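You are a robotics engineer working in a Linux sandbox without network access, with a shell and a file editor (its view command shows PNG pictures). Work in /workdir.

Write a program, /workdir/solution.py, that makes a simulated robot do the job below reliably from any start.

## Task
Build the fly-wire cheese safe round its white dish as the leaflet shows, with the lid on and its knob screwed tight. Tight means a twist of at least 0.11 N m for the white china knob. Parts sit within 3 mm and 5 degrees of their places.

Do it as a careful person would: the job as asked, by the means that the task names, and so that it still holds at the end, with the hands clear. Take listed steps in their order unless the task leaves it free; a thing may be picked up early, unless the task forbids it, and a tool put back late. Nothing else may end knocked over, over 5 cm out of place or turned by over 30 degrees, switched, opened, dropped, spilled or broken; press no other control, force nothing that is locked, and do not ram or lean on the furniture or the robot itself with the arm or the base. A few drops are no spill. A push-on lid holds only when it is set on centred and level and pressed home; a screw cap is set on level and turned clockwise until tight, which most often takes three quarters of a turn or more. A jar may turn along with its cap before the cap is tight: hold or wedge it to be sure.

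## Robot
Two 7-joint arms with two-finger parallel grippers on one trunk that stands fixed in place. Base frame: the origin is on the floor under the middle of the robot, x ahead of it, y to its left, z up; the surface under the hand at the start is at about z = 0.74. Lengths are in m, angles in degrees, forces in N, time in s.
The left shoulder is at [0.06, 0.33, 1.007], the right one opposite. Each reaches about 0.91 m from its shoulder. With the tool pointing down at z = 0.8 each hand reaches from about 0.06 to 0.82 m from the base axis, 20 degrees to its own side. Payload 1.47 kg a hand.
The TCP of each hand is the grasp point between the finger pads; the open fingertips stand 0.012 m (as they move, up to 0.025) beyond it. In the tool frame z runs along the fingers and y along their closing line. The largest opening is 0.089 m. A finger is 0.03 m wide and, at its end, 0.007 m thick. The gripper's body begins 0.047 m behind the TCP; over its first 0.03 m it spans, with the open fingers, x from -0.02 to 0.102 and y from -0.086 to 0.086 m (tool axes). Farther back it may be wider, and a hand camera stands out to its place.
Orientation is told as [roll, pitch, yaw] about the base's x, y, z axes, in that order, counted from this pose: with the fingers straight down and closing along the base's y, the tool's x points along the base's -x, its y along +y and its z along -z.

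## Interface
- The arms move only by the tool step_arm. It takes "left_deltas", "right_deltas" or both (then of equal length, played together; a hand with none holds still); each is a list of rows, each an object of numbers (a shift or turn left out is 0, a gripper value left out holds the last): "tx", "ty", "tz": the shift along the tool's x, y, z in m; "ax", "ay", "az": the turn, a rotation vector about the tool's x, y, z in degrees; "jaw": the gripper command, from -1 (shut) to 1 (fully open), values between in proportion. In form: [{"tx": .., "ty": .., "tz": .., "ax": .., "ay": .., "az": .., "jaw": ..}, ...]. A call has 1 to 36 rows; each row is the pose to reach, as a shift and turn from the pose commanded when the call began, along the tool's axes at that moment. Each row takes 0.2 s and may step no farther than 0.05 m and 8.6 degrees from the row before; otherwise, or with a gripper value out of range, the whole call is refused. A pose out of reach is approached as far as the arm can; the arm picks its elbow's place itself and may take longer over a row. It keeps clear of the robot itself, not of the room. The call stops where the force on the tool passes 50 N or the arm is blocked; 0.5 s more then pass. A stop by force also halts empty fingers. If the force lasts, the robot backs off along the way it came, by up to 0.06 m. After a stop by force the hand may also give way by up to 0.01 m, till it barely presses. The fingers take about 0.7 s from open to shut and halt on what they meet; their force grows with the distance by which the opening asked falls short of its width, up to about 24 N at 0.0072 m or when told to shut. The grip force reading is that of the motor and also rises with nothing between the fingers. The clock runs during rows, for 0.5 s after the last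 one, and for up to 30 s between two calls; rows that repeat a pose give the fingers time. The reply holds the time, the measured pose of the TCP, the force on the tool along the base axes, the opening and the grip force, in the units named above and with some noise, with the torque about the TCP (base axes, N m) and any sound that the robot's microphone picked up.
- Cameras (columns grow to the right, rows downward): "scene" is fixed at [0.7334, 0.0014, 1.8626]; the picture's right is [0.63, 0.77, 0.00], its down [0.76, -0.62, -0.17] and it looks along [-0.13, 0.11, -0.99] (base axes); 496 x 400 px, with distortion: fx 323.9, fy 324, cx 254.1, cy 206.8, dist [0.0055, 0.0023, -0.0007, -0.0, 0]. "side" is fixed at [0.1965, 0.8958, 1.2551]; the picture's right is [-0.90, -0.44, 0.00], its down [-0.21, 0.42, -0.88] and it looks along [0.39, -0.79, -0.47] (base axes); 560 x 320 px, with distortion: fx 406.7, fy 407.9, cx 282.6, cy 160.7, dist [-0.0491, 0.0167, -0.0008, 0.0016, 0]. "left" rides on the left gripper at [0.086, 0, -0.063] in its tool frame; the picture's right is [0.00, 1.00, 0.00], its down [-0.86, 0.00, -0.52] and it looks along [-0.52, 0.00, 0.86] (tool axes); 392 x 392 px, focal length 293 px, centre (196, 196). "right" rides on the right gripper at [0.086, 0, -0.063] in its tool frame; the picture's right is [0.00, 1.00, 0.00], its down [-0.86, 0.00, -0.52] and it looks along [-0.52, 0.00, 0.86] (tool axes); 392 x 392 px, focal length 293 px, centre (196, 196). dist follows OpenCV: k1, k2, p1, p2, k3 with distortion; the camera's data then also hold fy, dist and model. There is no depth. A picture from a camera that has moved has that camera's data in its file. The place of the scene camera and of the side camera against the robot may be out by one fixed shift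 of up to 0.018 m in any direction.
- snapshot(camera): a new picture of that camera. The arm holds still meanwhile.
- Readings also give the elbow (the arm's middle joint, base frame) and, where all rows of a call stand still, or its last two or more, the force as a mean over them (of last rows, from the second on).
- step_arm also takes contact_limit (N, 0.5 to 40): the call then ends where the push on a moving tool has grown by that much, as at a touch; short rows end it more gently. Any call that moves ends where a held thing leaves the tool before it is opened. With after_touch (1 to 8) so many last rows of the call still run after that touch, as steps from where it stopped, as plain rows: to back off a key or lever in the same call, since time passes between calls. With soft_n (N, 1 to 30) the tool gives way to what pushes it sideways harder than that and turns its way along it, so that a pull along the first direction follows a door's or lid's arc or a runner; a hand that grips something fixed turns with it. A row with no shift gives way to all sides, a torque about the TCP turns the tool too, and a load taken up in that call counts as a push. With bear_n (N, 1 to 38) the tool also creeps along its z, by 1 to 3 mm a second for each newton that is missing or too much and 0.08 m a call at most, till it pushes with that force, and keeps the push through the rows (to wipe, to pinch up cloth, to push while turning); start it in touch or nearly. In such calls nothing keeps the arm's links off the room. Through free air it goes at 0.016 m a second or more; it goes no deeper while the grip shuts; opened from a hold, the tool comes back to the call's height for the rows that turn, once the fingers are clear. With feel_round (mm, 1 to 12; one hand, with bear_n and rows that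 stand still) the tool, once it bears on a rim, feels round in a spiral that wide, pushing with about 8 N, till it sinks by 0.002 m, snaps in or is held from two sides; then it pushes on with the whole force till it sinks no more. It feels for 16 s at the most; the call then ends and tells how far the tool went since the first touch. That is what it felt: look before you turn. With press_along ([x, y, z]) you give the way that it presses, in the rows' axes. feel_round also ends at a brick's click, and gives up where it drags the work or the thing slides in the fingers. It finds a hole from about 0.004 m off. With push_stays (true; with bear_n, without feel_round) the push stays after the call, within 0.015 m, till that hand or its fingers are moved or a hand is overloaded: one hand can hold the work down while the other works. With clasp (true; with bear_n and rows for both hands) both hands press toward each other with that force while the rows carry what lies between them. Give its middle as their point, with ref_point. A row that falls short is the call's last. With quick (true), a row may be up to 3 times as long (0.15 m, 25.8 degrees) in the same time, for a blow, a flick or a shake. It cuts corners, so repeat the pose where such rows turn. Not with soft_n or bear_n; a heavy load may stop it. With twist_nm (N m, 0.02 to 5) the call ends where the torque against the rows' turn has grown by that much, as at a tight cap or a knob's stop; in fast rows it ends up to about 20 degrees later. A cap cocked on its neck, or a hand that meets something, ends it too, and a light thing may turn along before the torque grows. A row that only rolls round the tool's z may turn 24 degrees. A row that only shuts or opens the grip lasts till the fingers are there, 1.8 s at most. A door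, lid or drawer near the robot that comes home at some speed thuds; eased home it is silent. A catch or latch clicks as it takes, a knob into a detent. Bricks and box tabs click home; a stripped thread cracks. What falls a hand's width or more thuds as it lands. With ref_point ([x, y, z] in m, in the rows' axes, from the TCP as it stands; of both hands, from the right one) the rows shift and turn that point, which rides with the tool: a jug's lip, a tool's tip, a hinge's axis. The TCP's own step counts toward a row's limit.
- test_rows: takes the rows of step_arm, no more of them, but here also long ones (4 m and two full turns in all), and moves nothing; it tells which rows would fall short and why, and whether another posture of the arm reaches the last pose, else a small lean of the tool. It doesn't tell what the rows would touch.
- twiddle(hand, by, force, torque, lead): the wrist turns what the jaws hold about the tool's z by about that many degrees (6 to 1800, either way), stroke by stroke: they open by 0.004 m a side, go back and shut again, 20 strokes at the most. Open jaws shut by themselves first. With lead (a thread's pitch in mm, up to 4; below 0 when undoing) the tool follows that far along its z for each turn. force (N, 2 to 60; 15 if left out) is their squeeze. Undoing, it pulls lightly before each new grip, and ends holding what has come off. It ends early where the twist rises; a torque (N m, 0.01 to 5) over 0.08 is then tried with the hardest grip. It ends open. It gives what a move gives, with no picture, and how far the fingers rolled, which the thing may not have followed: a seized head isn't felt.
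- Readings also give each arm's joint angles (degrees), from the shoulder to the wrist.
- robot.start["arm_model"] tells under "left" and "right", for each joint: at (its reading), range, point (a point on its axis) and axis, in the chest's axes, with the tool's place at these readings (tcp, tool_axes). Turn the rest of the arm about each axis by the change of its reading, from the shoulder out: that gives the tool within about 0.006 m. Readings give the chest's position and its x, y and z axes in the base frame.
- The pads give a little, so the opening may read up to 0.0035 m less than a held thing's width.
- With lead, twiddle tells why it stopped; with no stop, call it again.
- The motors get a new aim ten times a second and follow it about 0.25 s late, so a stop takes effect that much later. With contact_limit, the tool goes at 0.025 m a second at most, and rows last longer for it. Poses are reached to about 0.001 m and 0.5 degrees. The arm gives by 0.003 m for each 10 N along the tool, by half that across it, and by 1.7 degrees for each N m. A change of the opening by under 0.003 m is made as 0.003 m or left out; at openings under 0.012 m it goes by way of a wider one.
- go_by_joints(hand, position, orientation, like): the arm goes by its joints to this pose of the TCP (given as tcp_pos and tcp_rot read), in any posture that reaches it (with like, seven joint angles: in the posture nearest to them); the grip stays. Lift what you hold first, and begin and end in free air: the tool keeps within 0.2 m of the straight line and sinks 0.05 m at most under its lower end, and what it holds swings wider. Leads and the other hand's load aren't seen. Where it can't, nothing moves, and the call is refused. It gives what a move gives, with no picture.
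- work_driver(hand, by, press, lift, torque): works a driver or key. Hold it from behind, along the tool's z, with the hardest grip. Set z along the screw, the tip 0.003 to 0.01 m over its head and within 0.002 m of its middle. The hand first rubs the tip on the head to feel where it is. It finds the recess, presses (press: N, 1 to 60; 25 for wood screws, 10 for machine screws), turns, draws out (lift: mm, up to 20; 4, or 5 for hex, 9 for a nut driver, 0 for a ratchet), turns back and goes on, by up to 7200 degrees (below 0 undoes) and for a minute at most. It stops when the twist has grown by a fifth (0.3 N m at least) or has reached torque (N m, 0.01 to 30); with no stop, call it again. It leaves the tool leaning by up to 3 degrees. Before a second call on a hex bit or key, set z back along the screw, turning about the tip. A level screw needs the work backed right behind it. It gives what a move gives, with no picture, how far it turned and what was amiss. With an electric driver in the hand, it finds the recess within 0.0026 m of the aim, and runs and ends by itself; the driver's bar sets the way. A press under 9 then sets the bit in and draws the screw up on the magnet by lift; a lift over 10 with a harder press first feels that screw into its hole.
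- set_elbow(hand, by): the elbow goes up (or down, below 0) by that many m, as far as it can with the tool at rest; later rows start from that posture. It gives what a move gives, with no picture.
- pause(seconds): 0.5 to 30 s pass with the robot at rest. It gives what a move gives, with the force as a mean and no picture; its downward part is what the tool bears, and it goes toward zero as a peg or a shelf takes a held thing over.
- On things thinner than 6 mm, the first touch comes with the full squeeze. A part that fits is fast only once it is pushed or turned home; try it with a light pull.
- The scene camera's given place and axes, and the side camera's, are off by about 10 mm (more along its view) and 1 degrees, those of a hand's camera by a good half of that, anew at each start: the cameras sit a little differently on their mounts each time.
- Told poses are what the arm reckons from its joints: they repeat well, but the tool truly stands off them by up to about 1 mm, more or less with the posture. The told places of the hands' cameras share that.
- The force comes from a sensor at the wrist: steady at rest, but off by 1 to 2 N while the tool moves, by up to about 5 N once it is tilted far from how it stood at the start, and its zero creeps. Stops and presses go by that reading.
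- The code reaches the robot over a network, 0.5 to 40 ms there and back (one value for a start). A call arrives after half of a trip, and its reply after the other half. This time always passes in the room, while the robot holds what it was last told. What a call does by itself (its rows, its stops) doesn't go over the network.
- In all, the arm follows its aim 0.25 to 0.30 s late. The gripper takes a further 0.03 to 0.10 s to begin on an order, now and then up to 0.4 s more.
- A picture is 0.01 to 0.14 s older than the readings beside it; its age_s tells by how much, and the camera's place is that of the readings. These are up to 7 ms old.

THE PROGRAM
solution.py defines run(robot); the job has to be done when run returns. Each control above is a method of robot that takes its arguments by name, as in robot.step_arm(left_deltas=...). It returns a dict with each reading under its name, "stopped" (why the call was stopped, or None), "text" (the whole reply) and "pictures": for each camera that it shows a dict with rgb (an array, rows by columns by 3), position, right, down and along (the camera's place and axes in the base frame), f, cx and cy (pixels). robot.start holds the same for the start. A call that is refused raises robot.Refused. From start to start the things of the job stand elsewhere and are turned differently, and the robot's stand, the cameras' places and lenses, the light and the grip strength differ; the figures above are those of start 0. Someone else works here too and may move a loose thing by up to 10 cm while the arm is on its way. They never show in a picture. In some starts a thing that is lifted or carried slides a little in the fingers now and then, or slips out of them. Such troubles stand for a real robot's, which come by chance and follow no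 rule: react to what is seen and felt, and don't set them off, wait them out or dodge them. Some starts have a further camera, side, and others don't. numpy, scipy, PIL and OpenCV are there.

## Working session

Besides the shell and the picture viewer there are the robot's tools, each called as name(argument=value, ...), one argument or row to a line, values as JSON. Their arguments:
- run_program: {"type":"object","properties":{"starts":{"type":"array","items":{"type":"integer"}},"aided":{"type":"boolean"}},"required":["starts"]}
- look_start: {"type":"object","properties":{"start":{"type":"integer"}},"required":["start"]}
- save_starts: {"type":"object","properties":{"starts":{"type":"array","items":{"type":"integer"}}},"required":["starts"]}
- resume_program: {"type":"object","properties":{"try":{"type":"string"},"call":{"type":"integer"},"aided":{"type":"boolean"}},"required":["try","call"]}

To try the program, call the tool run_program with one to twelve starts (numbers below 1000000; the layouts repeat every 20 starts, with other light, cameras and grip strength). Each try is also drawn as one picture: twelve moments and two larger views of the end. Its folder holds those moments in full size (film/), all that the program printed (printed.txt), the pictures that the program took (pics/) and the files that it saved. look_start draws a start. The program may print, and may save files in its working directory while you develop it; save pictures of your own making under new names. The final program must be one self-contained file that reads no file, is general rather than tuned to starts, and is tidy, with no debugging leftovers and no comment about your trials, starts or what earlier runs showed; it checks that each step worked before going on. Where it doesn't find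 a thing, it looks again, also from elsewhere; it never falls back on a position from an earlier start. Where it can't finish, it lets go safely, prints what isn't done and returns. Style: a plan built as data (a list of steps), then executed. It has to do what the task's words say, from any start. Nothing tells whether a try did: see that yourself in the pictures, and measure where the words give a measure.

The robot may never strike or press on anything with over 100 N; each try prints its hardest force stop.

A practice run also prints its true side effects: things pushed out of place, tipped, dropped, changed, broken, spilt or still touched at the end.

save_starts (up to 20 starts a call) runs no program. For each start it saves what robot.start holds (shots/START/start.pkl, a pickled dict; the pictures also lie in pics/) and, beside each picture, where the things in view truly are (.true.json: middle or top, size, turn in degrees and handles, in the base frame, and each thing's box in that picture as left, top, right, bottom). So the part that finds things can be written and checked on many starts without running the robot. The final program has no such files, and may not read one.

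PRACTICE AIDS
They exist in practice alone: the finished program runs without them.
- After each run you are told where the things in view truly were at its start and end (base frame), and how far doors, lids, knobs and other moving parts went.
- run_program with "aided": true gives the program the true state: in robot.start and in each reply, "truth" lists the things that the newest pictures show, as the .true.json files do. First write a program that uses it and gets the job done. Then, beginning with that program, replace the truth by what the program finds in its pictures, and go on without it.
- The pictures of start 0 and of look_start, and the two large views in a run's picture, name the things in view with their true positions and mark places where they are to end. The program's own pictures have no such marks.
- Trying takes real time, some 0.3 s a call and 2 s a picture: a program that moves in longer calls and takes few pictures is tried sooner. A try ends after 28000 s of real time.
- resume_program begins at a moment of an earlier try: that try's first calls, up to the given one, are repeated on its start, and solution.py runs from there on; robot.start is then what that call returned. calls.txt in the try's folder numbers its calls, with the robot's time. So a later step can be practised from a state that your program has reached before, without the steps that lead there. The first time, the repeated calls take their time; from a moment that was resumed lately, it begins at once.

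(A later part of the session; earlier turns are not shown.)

```bash
cd /workdir; cat src/00_head.py src/10_shapes.py src/20_vision.py
```

```text
"""Builds the fly-wire cheese safe: dish, four posts, four panels, top frame, lid and knob.

Things are found by their colours and then measured by fitting their edges to the pictures of the
hand cameras. Grips and ways are chosen for reach and clearance. Lengths are in m, angles in degrees.
"""
from functools import cache
from itertools import chain, product

import cv2
import numpy as np
from scipy.spatial.transform import Rotation

TABLE = 0.74
UP = np.array([0.0, 0.0, 1.0])


class Trouble(Exception):
    """A step has not worked."""


# ---------------------------------------------------------------------------------------- poses

def pose(x=0.0, y=0.0, z=0.0, yaw=0.0, pitch=0.0, roll=0.0):
    """The 4 x 4 matrix of a shift and of turns about x, y and z."""
    (cy, cp, cr), (sy, sp, sr) = (f(np.radians([yaw, pitch, roll])) for f in (np.cos, np.sin))
    return np.array([[cy * cp, cy * sp * sr - sy * cr, cy * sp * cr + sy * sr, x],
                     [sy * cp, sy * sp * sr + cy * cr, sy * sp * cr - cy * sr, y],
                     [-sp, cp * sr, cp * cr, z],
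                     [0.0, 0.0, 0.0, 1.0]])


def inverse(m):
    out = np.eye(4)
    out[:3, :3] = m[:3, :3].T
    out[:3, 3] = -m[:3, :3].T @ m[:3, 3]
    return out


def carry(m, points):
    return np.asarray(points) @ m[:3, :3].T + m[:3, 3]


def shifted(m, by):
    out = m.copy()
    out[:3, 3] += by
    return out


def unit(v):
    return v / np.maximum(np.linalg.norm(v, axis=-1, keepdims=True), 1e-12)


def yaw_of(m):
    return np.degrees(np.arctan2(m[1, 0], m[0, 0]))


def pitch_of(m):
    return np.degrees(np.arctan2(m[0, 2], m[2, 2]))


def apart(a, b):
    """The distance and the angle between two poses."""
    cosine = (np.trace(a[:3, :3].T @ b[:3, :3]) - 1) / 2
    return np.linalg.norm(a[:3, 3] - b[:3, 3]), np.degrees(np.arccos(np.clip(cosine, -1, 1)))


def spread(low, high, step):
    return np.linspace(low, high, max(2, int(np.ceil(abs(high - low) / step)) + 1))


# --------------------------------------------------------------------------------------- shapes

def rectangle(hx, hy, x=0.0, y=0.0):
    return [(x + hx, y + hy), (x - hx, y + hy), (x - hx, y - hy), (x + hx, y - hy)]


def circle(radius, sides, x=0.0, y=0.0):
    radius /= np.cos(np.pi / sides)
    return [(x + radius * np.cos(a), y + radius * np.sin(a)) for a in np.arange(sides) * 2 * np.pi / sides]


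class Shape:
    """What a camera sees of a thing (edges and round flanks) and the blocks that it fills."""

    def __init__(self, colour, spacing=0.004, rounding=0.0004, hollow=False, smooth=False):
        self.colour, self.spacing, self.rounding, self.hollow, self.smooth = colour, spacing, rounding, hollow, smooth
        self.edges = np.zeros((0, 4, 3))
        self.flanks = np.zeros((0, 4))
        self.blocks = np.zeros((0, 2, 3))

    def edge(self, a, b, face, other):
        """An edge between two faces, each given as its normal times its width."""
        a, b = np.array(a, float), np.array(b, float)
        length = np.linalg.norm(b - a)
        count = max(1, int(round((length - 0.002) / self.spacing)))
        rows = [[a + (b - a) * (0.5 + ((i + 0.5) / count - 0.5) * (1 - 0.002 / length)), unit(b - a), face, other]
                for i in range(count)]
        self.edges = np.concatenate([self.edges, rows])
        return self

    def mark(self, a, b, face):
        """A line that shows wherever one face does."""
        return self.edge(a, b, face, face)

    def prism(self, outline, low, high, parts="top", brim=0.02):
        """Edges of an upright prism; a clockwise outline makes a hole."""
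        corners = np.c_[outline, np.zeros(len(outline))]
        sides = np.roll(corners, -1, 0) - corners
        normals = unit(np.cross(sides, UP))
        for i, (corner, side, normal) in enumerate(zip(corners, sides, normals)):
            if "top" in parts:
                self.edge(corner + high * UP, corner + side + high * UP, brim * UP, normal * (high - low))
            if "foot" in parts:
                self.edge(corner + low * UP, corner + side + low * UP, -brim * UP, normal * (high - low))
            if "sides" in parts and np.cross(sides[i - 1], side)[2] > 0:
                self.edge(corner + low * UP, corner + high * UP, normal * np.linalg.norm(side),
                          normals[i - 1] * np.linalg.norm(sides[i - 1]))
        return self

    def flank(self, profile):
        """A surface of revolution from (radius, height) points, foot first."""
        rows = []
        for (r0, z0), (r1, z1) in zip(profile, profile[1:]):
            count = max(1, int(np.hypot(r1 - r0, z1 - z0) / 0.0015))
            rows += [[r0 + (r1 - r0) * t, z0 + (z1 - z0) * t, *unit(np.array([z1 - z0, r0 - r1]))]
                     for t in (np.arange(count) + 0.5) / count]
        self.flanks = np.concatenate([self.flanks, rows])
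        return self

    def block(self, hx, hy, low, high, x=0.0, y=0.0):
        self.blocks = np.concatenate([self.blocks, [[[x, y, (low + high) / 2], [hx, hy, (high - low) / 2]]]])
        return self

    def disc(self, radius, low, high):
        for angle in np.radians([20, 45, 70]):
            self.block(radius * np.cos(angle), radius * np.sin(angle), low, high)
        return self

    def corners(self, place):
        """The corners of each block."""
        return carry(place, self.blocks[:, :1] + self.blocks[:, 1:] * np.array(list(product((-1, 1), repeat=3))))

    def skeleton(self):
        """Points along the edges of the blocks."""
        grids = [np.array(list(product(*[spread(-h, h, 0.012) for h in half]))) for _, half in self.blocks]
        return np.concatenate([middle + grid[np.isclose(np.abs(grid), half).sum(1) >= 2]
                               for (middle, half), grid in zip(self.blocks, grids)])

    def outline(self, eye, focal):
        """Points and directions of the lines that show to an eye given in the shape's frame."""
        point, along, face, other = self.edges.transpose(1, 0, 2)
        view = unit(eye - point)
        slant = np.linalg.norm(np.cross(along, view), axis=1)
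        scale = focal / np.linalg.norm(eye - point, axis=1) / np.maximum(slant, 0.05)
        widths = np.array([(face * view).sum(1), (other * view).sum(1)]) * scale
        shown = (widths > 2.5).any(0) & ~((widths > 0.5) & (widths < 2.5)).any(0) & (slant > 0.15)
        if self.smooth:
            shown = (widths.prod(0) < 0) & (slant > 0.15)
        corner = (unit(face) + unit(other)) / (1 + (unit(face) * unit(other)).sum(1, keepdims=True))
        across = unit(np.cross(along, view))
        across *= np.sign((across * corner).sum(1, keepdims=True))
        bulge = np.where((widths > 0).all(0)[:, None], unit(corner), across)
        points, ways = [(point + self.rounding * (bulge - corner))[shown]], [along[shown]]
        radius, height, out, up = self.flanks.T
        cosine = (radius - up * (eye[2] - height) / np.maximum(out, 1e-6)) / max(np.hypot(*eye[:2]), 1e-6)
        for sign in (-1, 1):
            angle = np.arctan2(eye[1], eye[0]) + sign * np.arccos(np.clip(cosine, -1, 1))
            point = np.c_[radius * np.cos(angle), radius * np.sin(angle), height]
            normal = np.c_[out * np.cos(angle), out * np.sin(angle), up]
            points.append(point[np.abs(cosine) < 1])
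            ways.append(unit(np.cross(normal, eye - point))[np.abs(cosine) < 1])
        return np.concatenate(points), np.concatenate(ways)


BASE_TOP, RECESS_DEPTH, RECESS_RADIUS, PITCH = 0.022, 0.006, 0.0305, 0.072
POST_LENGTH, TENON, PEG = 0.105, 0.016, 0.01
PANEL_HALF, PANEL_HEIGHT, BEVEL = 0.0665, 0.1045, 0.00135
FRAME_TOP, PLUG, PLATE_TOP, BOSS_TOP, STUD_TOP = 0.014, 0.007, 0.015, 0.027, 0.039
DISH_RADIUS, DISH_TOP = 0.0472, 0.0282
CORNERS = [(-PITCH, -PITCH), (PITCH, -PITCH), (PITCH, PITCH), (-PITCH, PITCH)]
RACK_ENTRY = 0.016
SLOTS = {"post": [pose(x, 0, 0.022) for x in (-0.081, -0.027, 0.027, 0.081)],
         "panel": [pose(0, y, 0.006) for y in (-0.069, -0.023, 0.023, 0.069)]}
# A part that has toppled is known by a shape of its own; this is its upright frame within that shape.
TOPPLED = {"post": pose(-POST_LENGTH / 2, 0, 0.01, pitch=90), "panel": pose(0, PANEL_HEIGHT / 2, 0.003, roll=90)}


def make_shapes():
    base = Shape("oak").prism(rectangle(0.09, 0.09), 0, BASE_TOP).block(0.09, 0.09, 0, BASE_TOP)
    base.prism(circle(RECESS_RADIUS, 32)[::-1], BASE_TOP - RECESS_DEPTH, BASE_TOP)
    frame = Shape("oak").prism(rectangle(0.085, 0.085), 0, FRAME_TOP).prism(rectangle(0.06, 0.06)[::-1], 0, FRAME_TOP)
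    for x, y in CORNERS:
        base.spacing = 0.002
        base.prism(rectangle(0.0062, 0.0062, x, y)[::-1], 0, BASE_TOP)
        frame.prism(circle(0.0038, 8, x, y)[::-1], 0, FRAME_TOP)
    for side in (-0.0725, 0.0725):
        frame.block(0.085, 0.0125, 0, FRAME_TOP, y=side).block(0.0125, 0.085, 0, FRAME_TOP, x=side)

    half, groove, floor = 0.01, 0.0036, 0.005
    section = [(-half, -half), (half, -half), (half, -groove), (floor, -groove), (floor, groove), (half, groove),
               (half, half), (groove, half), (groove, floor), (-groove, floor), (-groove, half), (-half, half)]
    post = Shape("oak", 0.0015, 0.0002).prism(section, 0, POST_LENGTH, "top foot")
    post.prism(rectangle(0.0058, 0.0058), -TENON, 0, "foot")
    post.spacing = 0.006
    post.prism(section, 0, POST_LENGTH, "sides").block(half, half, 0, POST_LENGTH)
    post.flank([(0.0035, POST_LENGTH + 0.001), (0.0035, POST_LENGTH + 0.007), (0.002, POST_LENGTH + PEG)])
    post.block(0.003, 0.003, POST_LENGTH, POST_LENGTH + PEG).block(0.0058, 0.0058, -TENON, 0)

    lying_post = Shape("oak", 0.003, 0.0002).prism(rectangle(POST_LENGTH / 2, half), 0, 2 * half, "top foot sides")
    lying_post.block(POST_LENGTH / 2, half, 0, 2 * half).spacing = 0.001
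    for sign, length, width, brim in ((-1, TENON, 0.0058, 0.0058), (1, PEG, 0.003, 0)):
        x = sign * (POST_LENGTH + length) / 2
        lying_post.prism(rectangle(length / 2, width, x), half - width, half + brim)
        lying_post.block(length / 2, width, half - width, half + width, x)

    thick = 0.003
    panel = Shape("green", 0.004, 0.0008).block(PANEL_HALF, thick, 0, PANEL_HEIGHT)
    for y in (-thick, thick):
        for z, up in ((0, -1), (PANEL_HEIGHT, 1)):
            panel.edge((-PANEL_HALF, y, z), (PANEL_HALF, y, z), 2 * thick * up * UP, (0, 30 * y, 0))
    panel.prism(rectangle(PANEL_HALF, thick), 0, PANEL_HEIGHT, "sides")
    for sign in (-1, 1):
        panel.spacing = 0.0005
        for x in (PANEL_HALF - BEVEL, 0.05475, 0.0534):
            panel.mark((sign * x, -thick, PANEL_HEIGHT), (sign * x, thick, PANEL_HEIGHT), (-sign * 0.025, 0, 0.1))
        x, z = sign * PANEL_HALF, PANEL_HEIGHT - BEVEL
        panel.spacing = 0.00015
        panel.mark((x, -thick, z), (x, thick, z), (sign * 0.1, 0, -0.25))
        panel.mark((x, -thick, BEVEL), (x, thick, BEVEL), (sign * 0.1, 0, 0))

    hx, hy, bar = PANEL_HALF, PANEL_HEIGHT / 2, 0.012
    lying_panel = Shape("green", 0.004, 0.0008, smooth=True).prism(rectangle(hx, hy), 0, 2 * thick, "top foot")
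    lying_panel.prism(rectangle(hx - bar, hy - bar)[::-1], thick, 2 * thick, "top foot")
    for sign in (-1, 1):
        lying_panel.block(hx, bar / 2, 0, 2 * thick, y=sign * (hy - bar / 2))
        lying_panel.block(bar / 2, hy, 0, 2 * thick, x=sign * (hx - bar / 2))

    lid = Shape("green", 0.004, 0.0015, smooth=True).prism(rectangle(0.075, 0.075), PLUG, PLATE_TOP, "top foot")
    lid.flank([(0.012, PLATE_TOP + 0.001), (0.012, BOSS_TOP - 0.001)])
    lid.flank([(0.003, BOSS_TOP + 0.001), (0.003, STUD_TOP - 0.002)])
    lid.block(0.075, 0.075, PLUG, PLATE_TOP).block(0.059, 0.059, 0, PLUG)
    lid.block(0.009, 0.009, PLATE_TOP, BOSS_TOP).block(0.002, 0.002, BOSS_TOP, STUD_TOP)

    dish = Shape("white", rounding=0, hollow=True).prism(circle(DISH_RADIUS, 48), 0.008, DISH_TOP)
    dish.prism(circle(0.0253, 24), -0.02, 0.0064)
    dish.block(0.021, 0.021, 0, 0.008).disc(DISH_RADIUS - 0.001, 0.008, DISH_TOP)

    knob = Shape("white", 0.002, 0.0005).prism(circle(0.0109, 32), 0, 0.0145, "foot")
    knob.prism(circle(0.016, 40), 0.0157, 0.0214, "foot").flank([(0.0109, 0.001), (0.0109, 0.012)])
    dome = [(0.0163 * np.cos(a) ** 0.68, 0.0214 + 0.008 * np.sin(a) ** 0.92) for a in np.linspace(0, 1.5, 40)]
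    knob.flank([(0.016, 0.0167)] + dome).block(0.008, 0.008, 0, 0.0145).disc(0.0155, 0.0145, 0.025)

    post_rack = Shape("brown", 0.005).prism(rectangle(0.1, 0.03), 0, 0.022).block(0.1, 0.03, 0, 0.022)
    panel_rack = Shape("brown", 0.005).prism(rectangle(0.08, 0.085), 0, 0.02).block(0.08, 0.085, 0, 0.02)
    leaflet = Shape("paper")
    for height in np.arange(0.01, 0.27, 0.02):
        leaflet.block(0.0075, 0.21, height - 0.01, height + 0.01, x=0.7 * height)
    safe = Shape("green").block(0.082, 0.082, 0, BASE_TOP + POST_LENGTH + FRAME_TOP)
    return dict(base=base, frame=frame, post=post, panel=panel, lid=lid, dish=dish, knob=knob, safe=safe,
                lying_post=lying_post, lying_panel=lying_panel, post_rack=post_rack, panel_rack=panel_rack,
                leaflet=leaflet)


SHAPES = make_shapes()
WIDEST = 0.0887


def fingertip(opening):
    """How far the fingertips stand beyond the TCP."""
    return np.interp(opening, [0, 0.012, 0.025, 0.04, 0.06, 0.075, WIDEST],
                     [0.0245, 0.0253, 0.0253, 0.0242, 0.0213, 0.0174, 0.0123])


def finger_shape(opening):
    """The two fingers, in the tool's frame."""
    shape, tip, half = Shape("black", 0.0015, 0), fingertip(opening), opening / 2
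    for sign in (-1, 1):
        inner, outer, inward = sign * half, sign * (half + 0.0069), (0, -sign * 0.03, 0)
        shape.edge((-0.014, inner, tip - 0.036), (-0.014, inner, tip - 0.005), inward, (-0.03, 0, 0))
        shape.edge((-0.01, inner, tip - 0.002), (0.01, inner, tip - 0.002), inward, 0.03 * UP)
        shape.edge((0.0165, outer, tip - 0.016), (0.0165, outer, tip - 0.004), (0.03, 0, 0), (0, sign * 0.03, 0))
        shape.block(0.0168, 0.0042, tip - 0.046, tip + 0.002, y=sign * (half + 0.0034))
        shape.block(0.012, 0.004, tip - 0.05, tip - 0.004, y=sign * (half + 0.01))
        shape.block(0.02, 0.014, tip - 0.065, tip - 0.042, y=sign * (half + 0.016))
    return shape


# ------------------------------------------------------------------------------------- pictures

class Picture:
    """A picture from the camera of an arm, with the things that the arm carried in it."""

    def __init__(self, data, arm, load=()):
        self.rgb, self.arm, self.tool = np.asarray(data["rgb"]), arm, arm.place
        self.focal, self.centre = data["f"], np.array([data["cx"], data["cy"]]) - 0.5
        self.fingers, self.load = finger_shape(arm.opening), {thing: thing.place for thing in load}
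        colours = cv2.cvtColor(self.rgb.astype(np.float32), cv2.COLOR_RGB2YCrCb) * np.float32([1, 2, 2])
        self.colours = cv2.GaussianBlur(colours, (0, 0), 0.7)
        steps = np.linalg.norm(self.colours[1:] - self.colours[:-1], axis=2)
        self.grain = max(1.0, float(np.median(steps)))

    @property
    def camera(self):
        return self.tool @ self.arm.mount

    def hand(self, without=()):
        """The fingers and their load, as (shape, pose) pairs."""
        return [(self.fingers, self.tool)] + [(t.shape, place) for t, place in self.load.items() if t not in without]

    def pixels(self, seen):
        """Where points given in the camera's frame show."""
        return seen[..., :2] / np.maximum(seen[..., 2:], 1e-3) * self.focal + self.centre

    def project(self, points):
        return self.pixels(carry(inverse(self.camera), points))

    def inside(self, pixels, border=2):
        return ((pixels > border) & (pixels < np.array(self.rgb.shape[1::-1]) - 1 - border)).all(-1)

    def edges(self, pixels, normals, reach):
        """Across lines, at half pixels out to `reach`: where the colour's steps lie, and how steep they are."""
        offsets = np.arange(-reach - 1, reach + 1.25, 0.5)
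        line = pixels[:, None] + normals[:, None] * offsets[:, None]
        along = (normals[:, ::-1] * (-1, 1))[:, None]
        runs = sum(sample(self.colours, line + k * along, cv2.INTER_CUBIC) for k in (-1.2, 0, 1.2)) / 3
        steep = np.linalg.norm(runs[:, 2:] - runs[:, :-2], axis=2) / self.grain
        left, middle, right = steep[:, :-2], steep[:, 1:-1], steep[:, 2:]
        exact = np.clip(0.25 * (left - right) / np.minimum(left - 2 * middle + right, -1e-6), -0.5, 0.5)
        return offsets[2:-2] + exact, middle * (middle >= right) * (middle > left)


def clearness(steep):
    return np.clip((steep - 1.3) / 2, 0, 1)


def sample(image, pixels, way=cv2.INTER_LINEAR):
    pixels = np.clip(pixels, -1e4, 1e4).astype(np.float32)
    return cv2.remap(image, pixels[..., 0], pixels[..., 1], way, borderMode=cv2.BORDER_REPLICATE)


def hidden(points, eye, things):
    """Which points lie behind the blocks of (shape, pose) pairs."""
    covered = np.zeros(len(points), bool)
    for shape, place in things:
        back = inverse(place)
        start = carry(back, points)
        way = carry(back, eye) - start
        way = np.where(np.abs(way) < 1e-9, 1e-9, way)[:, None]
        middle, half = shape.blocks[:, 0] - start[:, None], shape.blocks[:, 1] - 0.0006
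        a, b = (middle - half) / way, (middle + half) / way
        enter, leave = np.minimum(a, b).max(2), np.maximum(a, b).min(2)
        covered |= ((leave > np.maximum(enter, 0)) & (enter < 1)).any(1)
    return covered


class Fit:
    """Fits shapes to the edges in pictures.

    `layout(x)` gives a (picture, camera, shape, pose) row for each sight, and `doubt` tells how far
    each entry of x may be from zero. `cover` tells, for each picture, what else may hide something.
    """

    def __init__(self, layout, doubt, cover, search=True):
        self.layout, self.doubt, self.cover = layout, np.array(doubt, float), cover
        self.x = np.zeros(len(self.doubt))
        self.support, self.count = 0.0, 0
        for width in (1.0, 0.35) if search else ():
            self.scan(width)
        for reach in (3.0, 2.0, 1.5, 1.5):
            self.refine(reach)

    @property
    def merit(self):
        """By how many points the lines on edges outweigh those that are not."""
        return (self.support - 0.6) * self.count

    @property
    def nearness(self):
        """The share of the lines that have an edge within about a millimetre."""
        near = []
        for (picture, pixels, normals, _), (_, camera, _, place) in zip(self.lines(), self.layout(self.x)):
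            if len(pixels):
                offsets, steep = picture.edges(pixels, normals, 4)
                leeway = 0.8 + 0.001 * picture.focal / apart(camera, place)[0]
                near.extend((clearness(steep) * (np.abs(offsets) < leeway)).max(1))
        return np.mean(near)

    def lines(self):
        """The lines in view: picture, pixels, normals and how far each entry of x moves them."""
        rows = self.layout(self.x)
        steps = [self.layout(self.x + step) for step in np.diag(self.doubt * 1e-3)]
        for i, (picture, camera, shape, place) in enumerate(rows):
            points, ways = shape.outline(carry(inverse(place), camera[:3, 3]), picture.focal)
            things = [(s, p) for other, _, s, p in rows if other is picture] + self.cover[picture]
            if shape is not picture.fingers:
                things = [(s, p) for s, p in things if not (shape.hollow and s is shape)]
                shown = ~hidden(carry(place, points), camera[:3, 3], things)
                points, ways = points[shown], ways[shown]
            seen = inverse(camera) @ place
            shown = picture.inside(picture.pixels(carry(seen, points)), 3)
            points, ways = points[shown], ways[shown]
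            pixels = picture.pixels(carry(seen, points))
            normals = unit(picture.pixels(carry(seen, points + 1e-4 * ways)) - pixels)[:, ::-1] * (-1, 1)
            moved = [picture.pixels(carry(inverse(step[i][1]) @ step[i][3], points)) for step in steps]
            yield picture, pixels, normals, np.array([((m - pixels) * normals).sum(1) for m in moved]).T * 1e3

    def scan(self, width):
        """Tries many values of x at once and keeps the one that lays most lines on edges."""
        lines = [line for line in self.lines() if len(line[1])]
        if not lines:
            return
        slopes = np.concatenate([line[3] for line in lines]).astype(np.float32)
        reach = int(np.clip(2.5 * width * np.percentile(np.linalg.norm(slopes, axis=1), 90), 3, 60))
        steep = np.concatenate([picture.edges(pixels, normals, reach)[1] for picture, pixels, normals, _ in lines])
        pick = np.arange(0, len(steep), 1 + len(steep) // 400)
        marks = np.pad(clearness(steep[pick]) * (0.7 + 0.3 * steep[pick] / (steep[pick] + 6)), ((0, 0), (8, 8)))
        index = np.arange(marks.shape[1])
        random, now = np.random.default_rng(0), self.x / self.doubt
        best = np.zeros((1, len(now)))
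        for size, blur in ((1.0, 0.06), (0.4, 0.035), (0.15, 0.02), (0.05, 0.01), (0.02, 0.005)):
            tries = random.normal(size=(4000, len(now))) * size * width + best[random.integers(len(best), size=4000)]
            tries = np.concatenate([best, tries]).astype(np.float32)
            bell = np.exp(-0.5 * ((index - index[:, None]) / max(1.2, 2 * blur * reach)) ** 2)
            near = np.minimum(marks @ bell, 1).astype(np.float32)
            at = np.clip(np.rint(2 * (tries @ slopes[pick].T + reach) + 8), 0, len(index) - 1).astype(int)
            score = near[np.arange(len(pick)), at].mean(1) - 0.003 * ((tries + now) ** 2).sum(1)
            best = tries[np.argsort(-score)[:40]]
        self.x = self.x + best[0] * self.doubt

    def refine(self, reach):
        """Moves the lines onto the nearest edges, by robust least squares."""
        slopes, misses, found = [], [], []
        for picture, pixels, normals, slope in self.lines():
            if len(pixels):
                offsets, steep = picture.edges(pixels, normals, reach)
                at = np.arange(len(pixels)), (np.sqrt(steep) * np.exp(-(offsets / (reach + 0.5)) ** 2)).argmax(1)
                misses.append(offsets[at])
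                found.append(clearness(steep[at]))
                slopes.append(slope)
        if not slopes:
            return
        slopes, misses, found = map(np.concatenate, (slopes, misses, found))
        now, step = self.x / self.doubt, np.zeros(len(self.x))
        for _ in range(6):
            weights = 2 * found / (1 + ((misses - slopes @ step) / (0.25 * reach)) ** 2)
            normal = slopes.T @ (weights[:, None] * slopes) + np.eye(len(step))
            step = np.linalg.solve(normal, slopes.T @ (weights * misses) - now)
        self.x = self.x + step * self.doubt
        good = found * (np.abs(misses - slopes @ step) < 0.8)
        self.support, self.count = good.mean(), len(good)
```

```bash
cd /workdir; cat src/30_search.py src/40_geometry.py src/50_arm.py src/55_parts.py
```

```text
# ---------------------------------------------------------------------------- finding by colour

CELL = 0.004
GRID = np.array([[(x, y, TABLE) for y in np.arange(-0.76, 0.76, CELL)] for x in np.arange(0.15, 1.15, CELL)])
# Warmth, greenness and brightness against the table's, and how much each of them varies.
COLOURS = {"oak": ((0.42, 0.04, 0.0), (0.12, 0.06, 0.35)), "green": ((-0.06, 0.16, -0.1), (0.12, 0.06, 0.4)),
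           "brown": ((0.23, 0.0, -0.4), (0.11, 0.05, 0.18)), "white": ((0.05, 0.0, 0.25), (0.06, 0.04, 0.12)),
           "paper": ((0.09, 0.0, 0.25), (0.05, 0.03, 0.15)), "table": ((0.0, 0.0, 0.0), (0.05, 0.03, 0.3))}


def tints(picture):
    """The warmth, greenness and brightness of each pixel against those of the table round it."""
    red, green, blue = np.moveaxis(np.log(cv2.GaussianBlur(picture.rgb.astype(np.float32), (0, 0), 0.8) + 6), -1, 0)
    tint = np.stack([red - blue, green - (red + blue) / 2, (red + green + blue) / 3], -1)
    plain = tint[tint[..., 2] > np.percentile(tint[..., 2], 90) - 0.6]
    plain = plain[plain[:, 1] < np.percentile(plain[:, 1], 75)]
    tint -= np.median(plain[plain[:, 0] < np.percentile(plain[:, 0], 40)], axis=0)
    bare = (np.abs(tint) < (0.03, 0.03, 0.5)).all(-1).astype(np.float32)
    tint[..., 2] -= cv2.GaussianBlur(bare * tint[..., 2], (0, 0), 25) / (cv2.GaussianBlur(bare, (0, 0), 25) + 0.02)
    return tint


def uncovered(picture, things):
    """Which pixels show none of the (shape, pose) pairs."""
    mask = np.ones(picture.rgb.shape[:2], np.float32)
    for shape, place in list(things) + picture.hand():
        for corners in picture.project(shape.corners(place)):
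            cv2.fillConvexPoly(mask, cv2.convexHull(np.clip(corners, -2000, 2000).astype(np.int32)), 0)
    return cv2.erode(mask, np.ones((5, 5)))


class Overview:
    """Maps of the table's colours from pictures taken high above it, without the things that are known."""

    def __init__(self, pictures, known=()):
        self.views = [(picture, tints(picture), uncovered(picture, known)) for picture in pictures]
        self.table = np.ones(GRID.shape[:2], bool)
        bare = self.likeness("table") - 0.25
        for axis in (0, 1, 0):
            sums = np.r_[0, np.cumsum((bare * self.table.any(1 - axis, keepdims=True)).sum(axis))]
            end = np.argmax(sums - np.minimum.accumulate(sums))
            run = (np.arange(len(sums) - 1) >= sums[:end + 1].argmin()) & (np.arange(len(sums) - 1) < end)
            self.table = self.table.any(1 - axis, keepdims=True) & np.expand_dims(run, axis)

    def leave_out(self, things):
        self.views = [(picture, tint, mask * uncovered(picture, things)) for picture, tint, mask in self.views]

    def leave_out_floor(self):
        rim = GRID[self.table].min(0) + np.ptp(GRID[self.table], axis=0) * [(0, 0, 0), (1, 0, 0), (1, 1, 0), (0, 1, 0)]
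        for picture, _, mask in self.views:
            mask *= cv2.fillConvexPoly(np.zeros_like(mask), picture.project(rim).astype(np.int32), 1)

    def likeness(self, colour, height=0.0, cells=GRID):
        """How well each cell, raised by a height, matches a colour; 0 where it was not seen."""
        middle, width = map(np.float32, COLOURS[colour])
        total, weight = 0.0, 0.05
        for picture, tint, mask in self.views:
            pixels = picture.project(cells + height * UP)
            seen = sample(mask, pixels) * picture.inside(pixels)
            total = total + seen * sample(np.exp(-0.5 * (((tint - middle) / width) ** 2).sum(-1)), pixels)
            weight = weight + seen
        return (total / weight).astype(np.float32)

    def candidates(self, things, yaws, count=3):
        """The best (score, pose) pairs for a group of (shape, pose) pairs that stands on the table."""
        maps, best, best_yaw = {}, np.full(GRID.shape[:2], -1.0), np.zeros(GRID.shape[:2])
        for yaw in yaws:
            score = 0
            for layer, kernel in stencils([(shape, pose(yaw=yaw) @ place) for shape, place in things]).items():
                if layer not in maps:
                    maps[layer] = self.likeness(*layer)
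                score = score + cv2.filter2D(maps[layer], -1, kernel, borderType=cv2.BORDER_CONSTANT)
            best_yaw[score > best] = yaw
            best = np.maximum(best, score)
        found, best = [], np.where(self.table, best, -1)
        for _ in range(count):
            at = np.unravel_index(best.argmax(), best.shape)
            found.append((best[at], pose(*GRID[at], best_yaw[at])))
            best[np.linalg.norm(GRID - GRID[at], axis=2) < 0.03] = -1
        return found

    def sightings(self, thing):
        """Level poses, at any height over the table, at which a part's colour and outline show best."""
        self.leave_out_floor()
        half = KIT.get(thing.kind, 360) / 2
        found = [(score, spot @ pose(z=level)) for level in np.arange(0, 0.16, 0.025)
                 for score, spot in self.candidates([(thing.shape, pose(z=level))], np.arange(-half, half + 1, 6))]
        for _, spot in sorted(found, key=lambda candidate: -candidate[0])[:3]:
            yield from [spot, spot @ pose(yaw=180)] if thing.kind == "lying_post" else [spot]


def stencils(things):
    """For each colour and height in a group's top view, a filter that weighs its patch against the brim round it."""
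    tops = sorted(((corners[:, 2].max(), shape.colour, corners[:, :2]) for shape, place in things
                   for corners in shape.corners(place)), key=lambda top: top[0])
    half = int(max(np.abs(outline).max() for _, _, outline in tops) / CELL) + 5
    layers, labels = [], np.full((2 * half + 1, 2 * half + 1), -1, np.int32)
    for height, colour, outline in tops:
        layer = colour, round(height / 0.015) * 0.015
        layers += [layer] * (layer not in layers)
        hull = cv2.convexHull(np.rint((outline[:, ::-1] / CELL + half) * 16).astype(np.int32))
        cv2.fillConvexPoly(labels, hull, layers.index(layer), shift=4)
    filters, total = {}, 0.0
    for i, layer in enumerate(layers):
        patch = labels == i
        alike = np.isin(labels, [j for j, other in enumerate(layers) if other[0] == layer[0]])
        brim = cv2.dilate(patch.astype(np.uint8), np.ones((9, 9))) * ~alike
        if brim.any() and layer[1] < 0.2:
            weight = min(patch.sum(), brim.sum())
            filters[layer], total = (patch / patch.sum() - brim / brim.sum()) * weight, total + weight
    return {layer: np.float32(kernel / total) for layer, kernel in filters.items()}
# --------------------------------------------------------------------------- reach and clearance

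SHOULDERS = {"left": np.array([0.06, 0.33, 1.007]), "right": np.array([0.06, -0.33, 1.007])}
SENSES = {"left": np.array([-1, 1, -1, 1, -1, 1, -1]), "right": np.ones(7)}
LINKS = [(0, 0, 0), (0, 0, 0.293), (0.0525, 0, 0), (-0.0775, 0, 0.3425), (0, 0, 0), (-0.076, 0, 0.097), (0, 0, 0.15)]
LINK_RADII = (0.085, 0.085, 0.12, 0.11, 0.085, 0.085, 0.05)
DOWN = np.diag([-1.0, 1.0, -1.0, 1.0])
MOUNT, FOCAL = pose(0.086, 0, -0.063, 90, 0, -31.15), 293
PARKING = (0, -42, 0, 125, 0, 60, 0)


def turns(axis, angles):
    """The 4 x 4 matrices of turns about one axis."""
    cos, sin = np.cos(np.radians(angles)), np.sin(np.radians(angles))
    i, j = (axis + 1) % 3, (axis + 2) % 3
    out = np.tile(np.eye(4), (len(cos), 1, 1))
    out[:, i, i] = out[:, j, j] = cos
    out[:, j, i], out[:, i, j] = sin, -sin
    return out


def link_frames(side, joints):
    """The frame at the end of each link for rows of joint angles; the last one is the tool's."""
    frames = [pose(*SHOULDERS[side])]
    for i, angles in enumerate((np.atleast_2d(joints) * SENSES[side]).T):
        frames.append(frames[-1] @ turns(2 - i % 2, angles) @ pose(*LINKS[i]))
    return frames[1:-1] + [frames[-1] @ pose(yaw=180)]


def solve(side, tools):
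    """Elbow-up joint angles for poses of the tool, and the reach to spare (below 0: out of reach)."""
    tools = np.reshape(tools, (-1, 4, 4))
    along = tools[:, :3, 2]
    flange = tools[:, :3, 3] - (LINKS[5][2] + LINKS[6][2]) * along - SHOULDERS[side]
    upper, fore = np.hypot(LINKS[2][0], LINKS[1][2]), np.hypot(LINKS[3][0], LINKS[3][2])
    forearm = unit(flange * (1, 1, 0))
    for _ in range(14):
        wrist = flange + LINKS[5][0] * unit(forearm - (forearm * along).sum(1, keepdims=True) * along)
        span = np.linalg.norm(wrist, axis=1)
        heading, slope = np.arctan2(wrist[:, 1], wrist[:, 0]), np.arccos(wrist[:, 2] / span)
        bends = [np.arccos(np.clip((a * a + span * span - b * b) / (2 * a * span), -1, 1))
                 for a, b in ((upper, fore), (fore, upper))]
        lift = slope - bends[0] - np.arctan2(LINKS[2][0], LINKS[1][2])
        dip = slope + bends[1] - np.arctan2(LINKS[3][0], LINKS[3][2])
        before, forearm = forearm, np.c_[np.sin(dip) * np.cos(heading), np.sin(dip) * np.sin(heading), np.cos(dip)]
    joints = np.degrees(np.c_[heading, lift, 0 * lift, dip - lift, np.zeros((len(tools), 3))])
    rest = (turns(2, joints[:, 0]) @ turns(1, np.degrees(dip))).transpose(0, 2, 1) @ tools
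    joints[:, 4:] = np.degrees(np.c_[np.arctan2(rest[:, 1, 2], rest[:, 0, 2]), np.arccos(np.clip(rest[:, 2, 2], -1, 1)),
                                     np.arctan2(-rest[:, 2, 1], rest[:, 2, 0])])
    within = ((np.abs(joints) < (100, 100, 1, 165, 100, 150, 160)).all(1) & (joints[:, 5] > 20)
              & (np.linalg.norm(forearm - before, axis=1) < 0.01))
    return joints * SENSES[side], np.where(within, upper + fore - span, -1.0)


def strain(joints, spare):
    """A cost for postures near the arm's limits."""
    limits = np.maximum(np.abs(joints) - (70, 70, 0, 140, 30, 120, 130), 0).sum(1) + np.maximum(40 - joints[:, 5], 0)
    return limits / 40 + np.maximum(0.03 - spare, 0) / 0.02


def hand_balls(opening):
    """Balls (x, y, z, radius) that fill the hand and its camera, in the tool's frame."""
    tip, half = fingertip(opening), opening / 2
    balls = [(0, 0, -0.09, 0.04), (0, 0, -0.13, 0.045), (0, 0, -0.18, 0.05), (0, 0, -0.235, 0.055),
             (0.088, 0, -0.08, 0.028), (0.085, 0, -0.12, 0.018), (0.06, 0, -0.145, 0.02)]
    for sign in (-1, 1):
        balls += [(x, sign * (half + 0.0035), tip - z, 0.0035)
                  for x in (-0.0125, 0, 0.0125) for z in (0.0035, 0.013, 0.026)]
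        balls += [(x, sign * (half + 0.008), tip - z, 0.008) for x in (-0.008, 0.008) for z in (0.026, 0.04)]
        balls += [(0, sign * (half + 0.018), tip - 0.058, 0.018), (0, sign * (half / 2 + 0.035), -0.068, 0.025)]
    return np.array(balls)


def arm_balls(side, joints, riders):
    """The middles and radii of balls that fill the arm, and of `riders` on its tool, for rows of joint angles."""
    frames = link_frames(side, joints)
    shoulder, elbow, wrist, flange = (frames[i][:, :3, 3] for i in (0, 2, 3, 5))
    links = [a + (b - a) * t for a, b in ((shoulder, elbow), (elbow, wrist)) for t in (0.35, 0.7, 1.0)] + [flange]
    riding = riders[:, :3] @ frames[6][:, :3, :3].transpose(0, 2, 1) + frames[6][:, None, :3, 3]
    return np.concatenate([np.stack(links, 1), riding], 1), np.r_[LINK_RADII, riders[:, 3]]


class Obstacles:
    """The blocks of (shape, pose) pairs."""

    def __init__(self, things):
        blocks = [(inverse(place @ pose(*middle)), half) for shape, place in things for middle, half in shape.blocks]
        self.backs = np.array([back[:3] for back, _ in blocks], np.float32).reshape(-1, 3, 4)
        self.halves = np.array([half for _, half in blocks], np.float32).reshape(-1, 3)

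    def gaps(self, middles, radii):
        """The least gap to any block for each row of balls."""
        points = middles.astype(np.float32)
        least = np.full(points.shape[:2], 1.0, np.float32)
        for back, half in zip(self.backs, self.halves):
            over = np.abs(points @ back[:, :3].T + back[:, 3]) - half
            outside = np.maximum(over, 0)
            least = np.minimum(least, np.sqrt(np.einsum("ijk,ijk->ij", outside, outside)) + np.minimum(over.max(2), 0))
        return (least - radii).min(1)


def between(a, b, shares):
    """Poses on the straight way from a to b."""
    turn = Rotation.from_matrix(a[:3, :3].T @ b[:3, :3]).as_rotvec()
    out = np.tile(np.eye(4), (len(shares), 1, 1))
    out[:, :3, :3] = a[:3, :3] @ Rotation.from_rotvec(np.outer(shares, turn)).as_matrix()
    out[:, :3, 3] = a[:3, 3] + np.outer(shares, b[:3, 3] - a[:3, 3])
    return out


def raised(side, tool, by):
    """The tool's pose lifted, and drawn toward the shoulder as far as its reach asks."""
    inward = unit((SHOULDERS[side] - tool[:3, 3]) * (1, 1, 0))
    tries = np.array([shifted(tool, by * UP + step * inward) for step in np.arange(0, 0.2, 0.005)])
    return tries[np.argmax(solve(side, tries)[1] > 0.008)]


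def view_pose(mount, target, distance, heading, slant):
    """The tool's pose for a look at a point, from the side of `heading`, `slant` off the vertical."""
    return pose(*target, heading, slant) @ pose(0, 0, distance, -90, 0, 180) @ inverse(mount)


# ------------------------------------------------------------------------------------------ arms

class Arm:
    """One arm: its readings, the pose that it was last told to take and its camera's place on the tool."""

    def __init__(self, robot, side):
        self.robot, self.side, self.mount = robot, side, MOUNT
        self.parking = np.array(PARKING, float)
        self.read(robot.start)
        self.aim = self.place

    def read(self, reply):
        roll, pitch, yaw = reply[self.side + "_tcp_rot"]
        self.place = pose(*reply[self.side + "_tcp_pos"], yaw, pitch, roll) @ DOWN
        self.joints, self.force, self.torque = (np.array(reply[f"{self.side}_{name}"], float)
                                                for name in ("joint angles", "contact_force", "wrist_torque"))
        self.opening, self.stopped = reply[self.side + "_opening"], reply.get("stopped")

    @property
    def wrist(self):
        """The last joint's angle, counted about the tool's z."""
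        return SENSES[self.side][6] * self.joints[6]

    def play(self, rows, goal, **options):
        """Plays rows that lead to `goal`; tells whether they ran to their end."""
        self.read(self.robot.step_arm(**{self.side + "_deltas": rows}, **options))
        arrived = not self.stopped and "bear_n" not in options and apart(self.place, goal)[0] < 0.005
        self.aim = goal if arrived else self.place
        return arrived

    def slide(self, goal, step=0.02, turn=6.0, **options):
        """Moves straight to a pose; tells whether it got there."""
        way = inverse(self.aim) @ goal
        twist = Rotation.from_matrix(way[:3, :3]).as_rotvec(degrees=True)
        count = int(np.clip(np.ceil(max(np.linalg.norm(way[:3, 3]) / step, np.linalg.norm(twist) / turn)), 1, 36))
        rows = [dict(zip(("tx", "ty", "tz", "ax", "ay", "az"), map(float, np.r_[way[:3, 3], twist] * (i + 1) / count)))
                for i in range(count)]
        return self.play(rows, goal, **options)

    def roll(self, angle, step, sink=0.0, **options):
        """Turns about the tool's z while it advances along it."""
        count = max(1, int(np.ceil(abs(angle) / step)))
        rows = [{"az": float(angle * (i + 1) / count), "tz": float(sink * (i + 1) / count)} for i in range(count)]
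        return self.play(rows, self.aim @ pose(z=sink, yaw=angle), **options)

    def bear(self, force, way=None, **options):
        """Presses straight down, and meanwhile stands still or moves by `way`."""
        rows = [{}] * 8
        if way is not None:
            shifts = np.linspace(0, way @ self.aim[:3, :3], min(37, 2 + int(np.linalg.norm(way) / 0.007)))
            rows = [dict(zip(("tx", "ty", "tz"), shift)) for shift in shifts[1:].tolist()]
        self.play(rows, self.aim, bear_n=force, press_along=(-self.aim[2, :3]).tolist(), **options)

    def swing(self, joints):
        """Goes to a posture by the joints or, where that is refused, along the same way in rows."""
        goal = link_frames(self.side, joints)[-1][0]
        angles = Rotation.from_matrix((goal @ DOWN)[:3, :3]).as_euler("xyz", degrees=True)
        for _ in range(3):
            try:
                self.read(self.robot.go_by_joints(hand=self.side, position=goal[:3, 3].tolist(),
                                                  orientation=angles.tolist(), like=list(map(float, joints))))
            except self.robot.Refused:
                for tool in link_frames(self.side, np.linspace(self.joints, joints, 8))[-1][1:]:
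                    self.slide(tool)
                    if self.stopped:
                        break
            self.aim = self.place if self.stopped else goal
            if self.stopped or np.abs(self.joints - joints).max() < 15:
                break

    def jaws(self, opening):
        self.play([{"jaw": float(np.clip(2 * opening / WIDEST - 1, -1, 1))}] * 2, self.aim)

    def rest(self, seconds=0.5):
        self.read(self.robot.pause(seconds=seconds))

    def snapshot(self):
        self.rest()
        return self.robot.snapshot(camera=self.side)["pictures"][self.side]
# ----------------------------------------------------------------------------- how parts are held

class Handling:
    """How a kind of part is gripped and where it belongs.

    `pinches` are the tool's poses, in the part's frame, at the point that the pads close on; the TCP is
    `depth` behind it. The tool may take `tilts` about its closing line, each with a shift of that point;
    those listed as `upright` hold it nearest to upright when the part stands.
    The jaws come `opening` wide and read `width` on the part, which may then sit off by `slack`.
    Its `seats` are poses on the part of kind `holder`, at any of its `turns`; it meets them `entry` above.
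    """

    def __init__(self, pinches, depth, tilts, opening, width, slack, holder=None, seats=(), entry=0.0, turns=(0,),
                 upright=(0,)):
        self.depth, self.opening, self.width, self.slack = depth, opening, width, np.array(slack)
        self.holder, self.seats, self.entry = holder, list(seats), entry
        self.turns = np.array([pose(yaw=yaw) for yaw in turns])
        ways = [pose(yaw=flip) @ pose(*tilts[tilt], pitch=tilt) @ pose(z=-depth) for flip in (0, 180) for tilt in tilts]
        self.grips = np.array([pinch @ way for pinch, way in product(pinches, ways)])
        tilts = np.resize(list(tilts), len(self.grips))
        self.upright = np.isin(tilts, upright)
        # A tilt that brings the camera over the part shows less of it.
        self.costs = (tilts / 25) ** 2 + np.maximum(tilts, 0) / 12


def about(pinch, step, end=360):
    """A pinch turned about the part's upright axis."""
    return [pose(yaw=yaw) @ pinch @ DOWN for yaw in range(0, end, step)]


def both_ways(rises):
    """Tilts to either side, each with the rise that keeps the finger's corner clear."""
    return {sign * tilt: (0, 0, -rise) for tilt, rise in rises.items() for sign in (1, -1)}


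QUARTERS, ANY_WAY, STRAIGHT = range(0, 360, 90), range(0, 360, 30), {0: (0, 0, 0)}
HANDLING = {
    "base": Handling(about(pose(0, -0.0583, 0.0167), 90), 0.0213, STRAIGHT, 0.075, 0.0597, [0] * 6),
    "dish": Handling(about(pose(0, -0.0415, 0.017, roll=20), 20), 0.0253, STRAIGHT, 0.022, 0.0072,
                     [0.002, 0.001, 0.003, 2, 2, 3], "base", [pose(z=BASE_TOP - RECESS_DEPTH)], RECESS_DEPTH, ANY_WAY),
    "post": Handling(about(pose(z=0.094), 90, 180), 0.006, both_ways({0: 0, 20: 0, 35: 0}), 0.035, 0.02,
                     [0.0005, 0.0002, 0.003, 0.3, 2, 0.3],
                     "base", [pose(yaw=yaw) @ pose(-PITCH, -PITCH, BASE_TOP) for yaw in QUARTERS], TENON),
    "lying_post": Handling([pose(x, 0, 0.01) @ DOWN for x in (-0.04, -0.02, 0, 0.02, 0.04)], 0.018,
                           both_ways({0: 0, 22: 0.004, 45: 0.0075, 58: 0.008}), 0.032, 0.02,
                           [0.003, 0.0002, 0.002, 0.3, 2, 0.5], entry=RACK_ENTRY, upright=(45, 58)),
    "panel": Handling(about(pose(z=0.096), 360), 0.006, {-t: (0.008 + 0.0008 * t, 0, 0) for t in (0, 8, 15, 22, 30)},
                      0.025, 0.006, [0, 0.0002, 0.003, 0.2, 2, 0.2],
                      "base", [pose(yaw=yaw) @ pose(0, -PITCH, BASE_TOP) for yaw in QUARTERS], POST_LENGTH, (0, 180)),
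    "lying_panel": Handling(about(pose(0, -PANEL_HEIGHT / 2, 0.003, roll=90), 180), 0.009,
                            {0: (0.008, 0, 0), -15: (0.02, 0, 0), -30: (0.045, 0, 0.002), -45: (0.058, 0, 0.006),
                             -60: (0.062, 0, 0.012)}, 0.025, 0.006, [0.002, 0.0002, 0.003, 0.2, 3, 0.2],
                            entry=RACK_ENTRY, turns=(0, 180), upright=(0, -15, -30, -45, -60)),
    "frame": Handling(about(pose(0, -0.0725, 0.0075), 90), 0.02, both_ways({0: 0, 20: 0.003}), 0.04, 0.025,
                      [0.001, 0.0003, 0.003, 0.4, 2, 1], "base", [pose(z=BASE_TOP + POST_LENGTH)], PEG, QUARTERS),
    "lid": Handling(about(pose(z=0.0215), 30, 180), 0.02, both_ways({0: 0, 20: 0.004, 30: 0.005}), 0.04, 0.024,
                    [0.0015, 0.0002, 0.003, 2, 2, 0.5], "frame", [pose(z=FRAME_TOP - PLUG)], PLUG, QUARTERS),
    "knob": Handling(about(pose(z=0.019), 30, 180), 0.01, both_ways({0: 0, 20: 0.004, 35: 0.005, 50: 0.006}),
                     0.05, 0.0316, [0.001, 0.0002, 0.003, 0, 2, 1.5],
                     "lid", [pose(z=BOSS_TOP + 0.0063)], 0.005, ANY_WAY),
}
# How the shut fingers may bear on the top of a part that lies flat.
PRESSES = Handling(about(np.eye(4), 30, 180), fingertip(0), both_ways({0: 0, 15: 0.004, 30: 0.007}), 0, 0, [0] * 6)
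```

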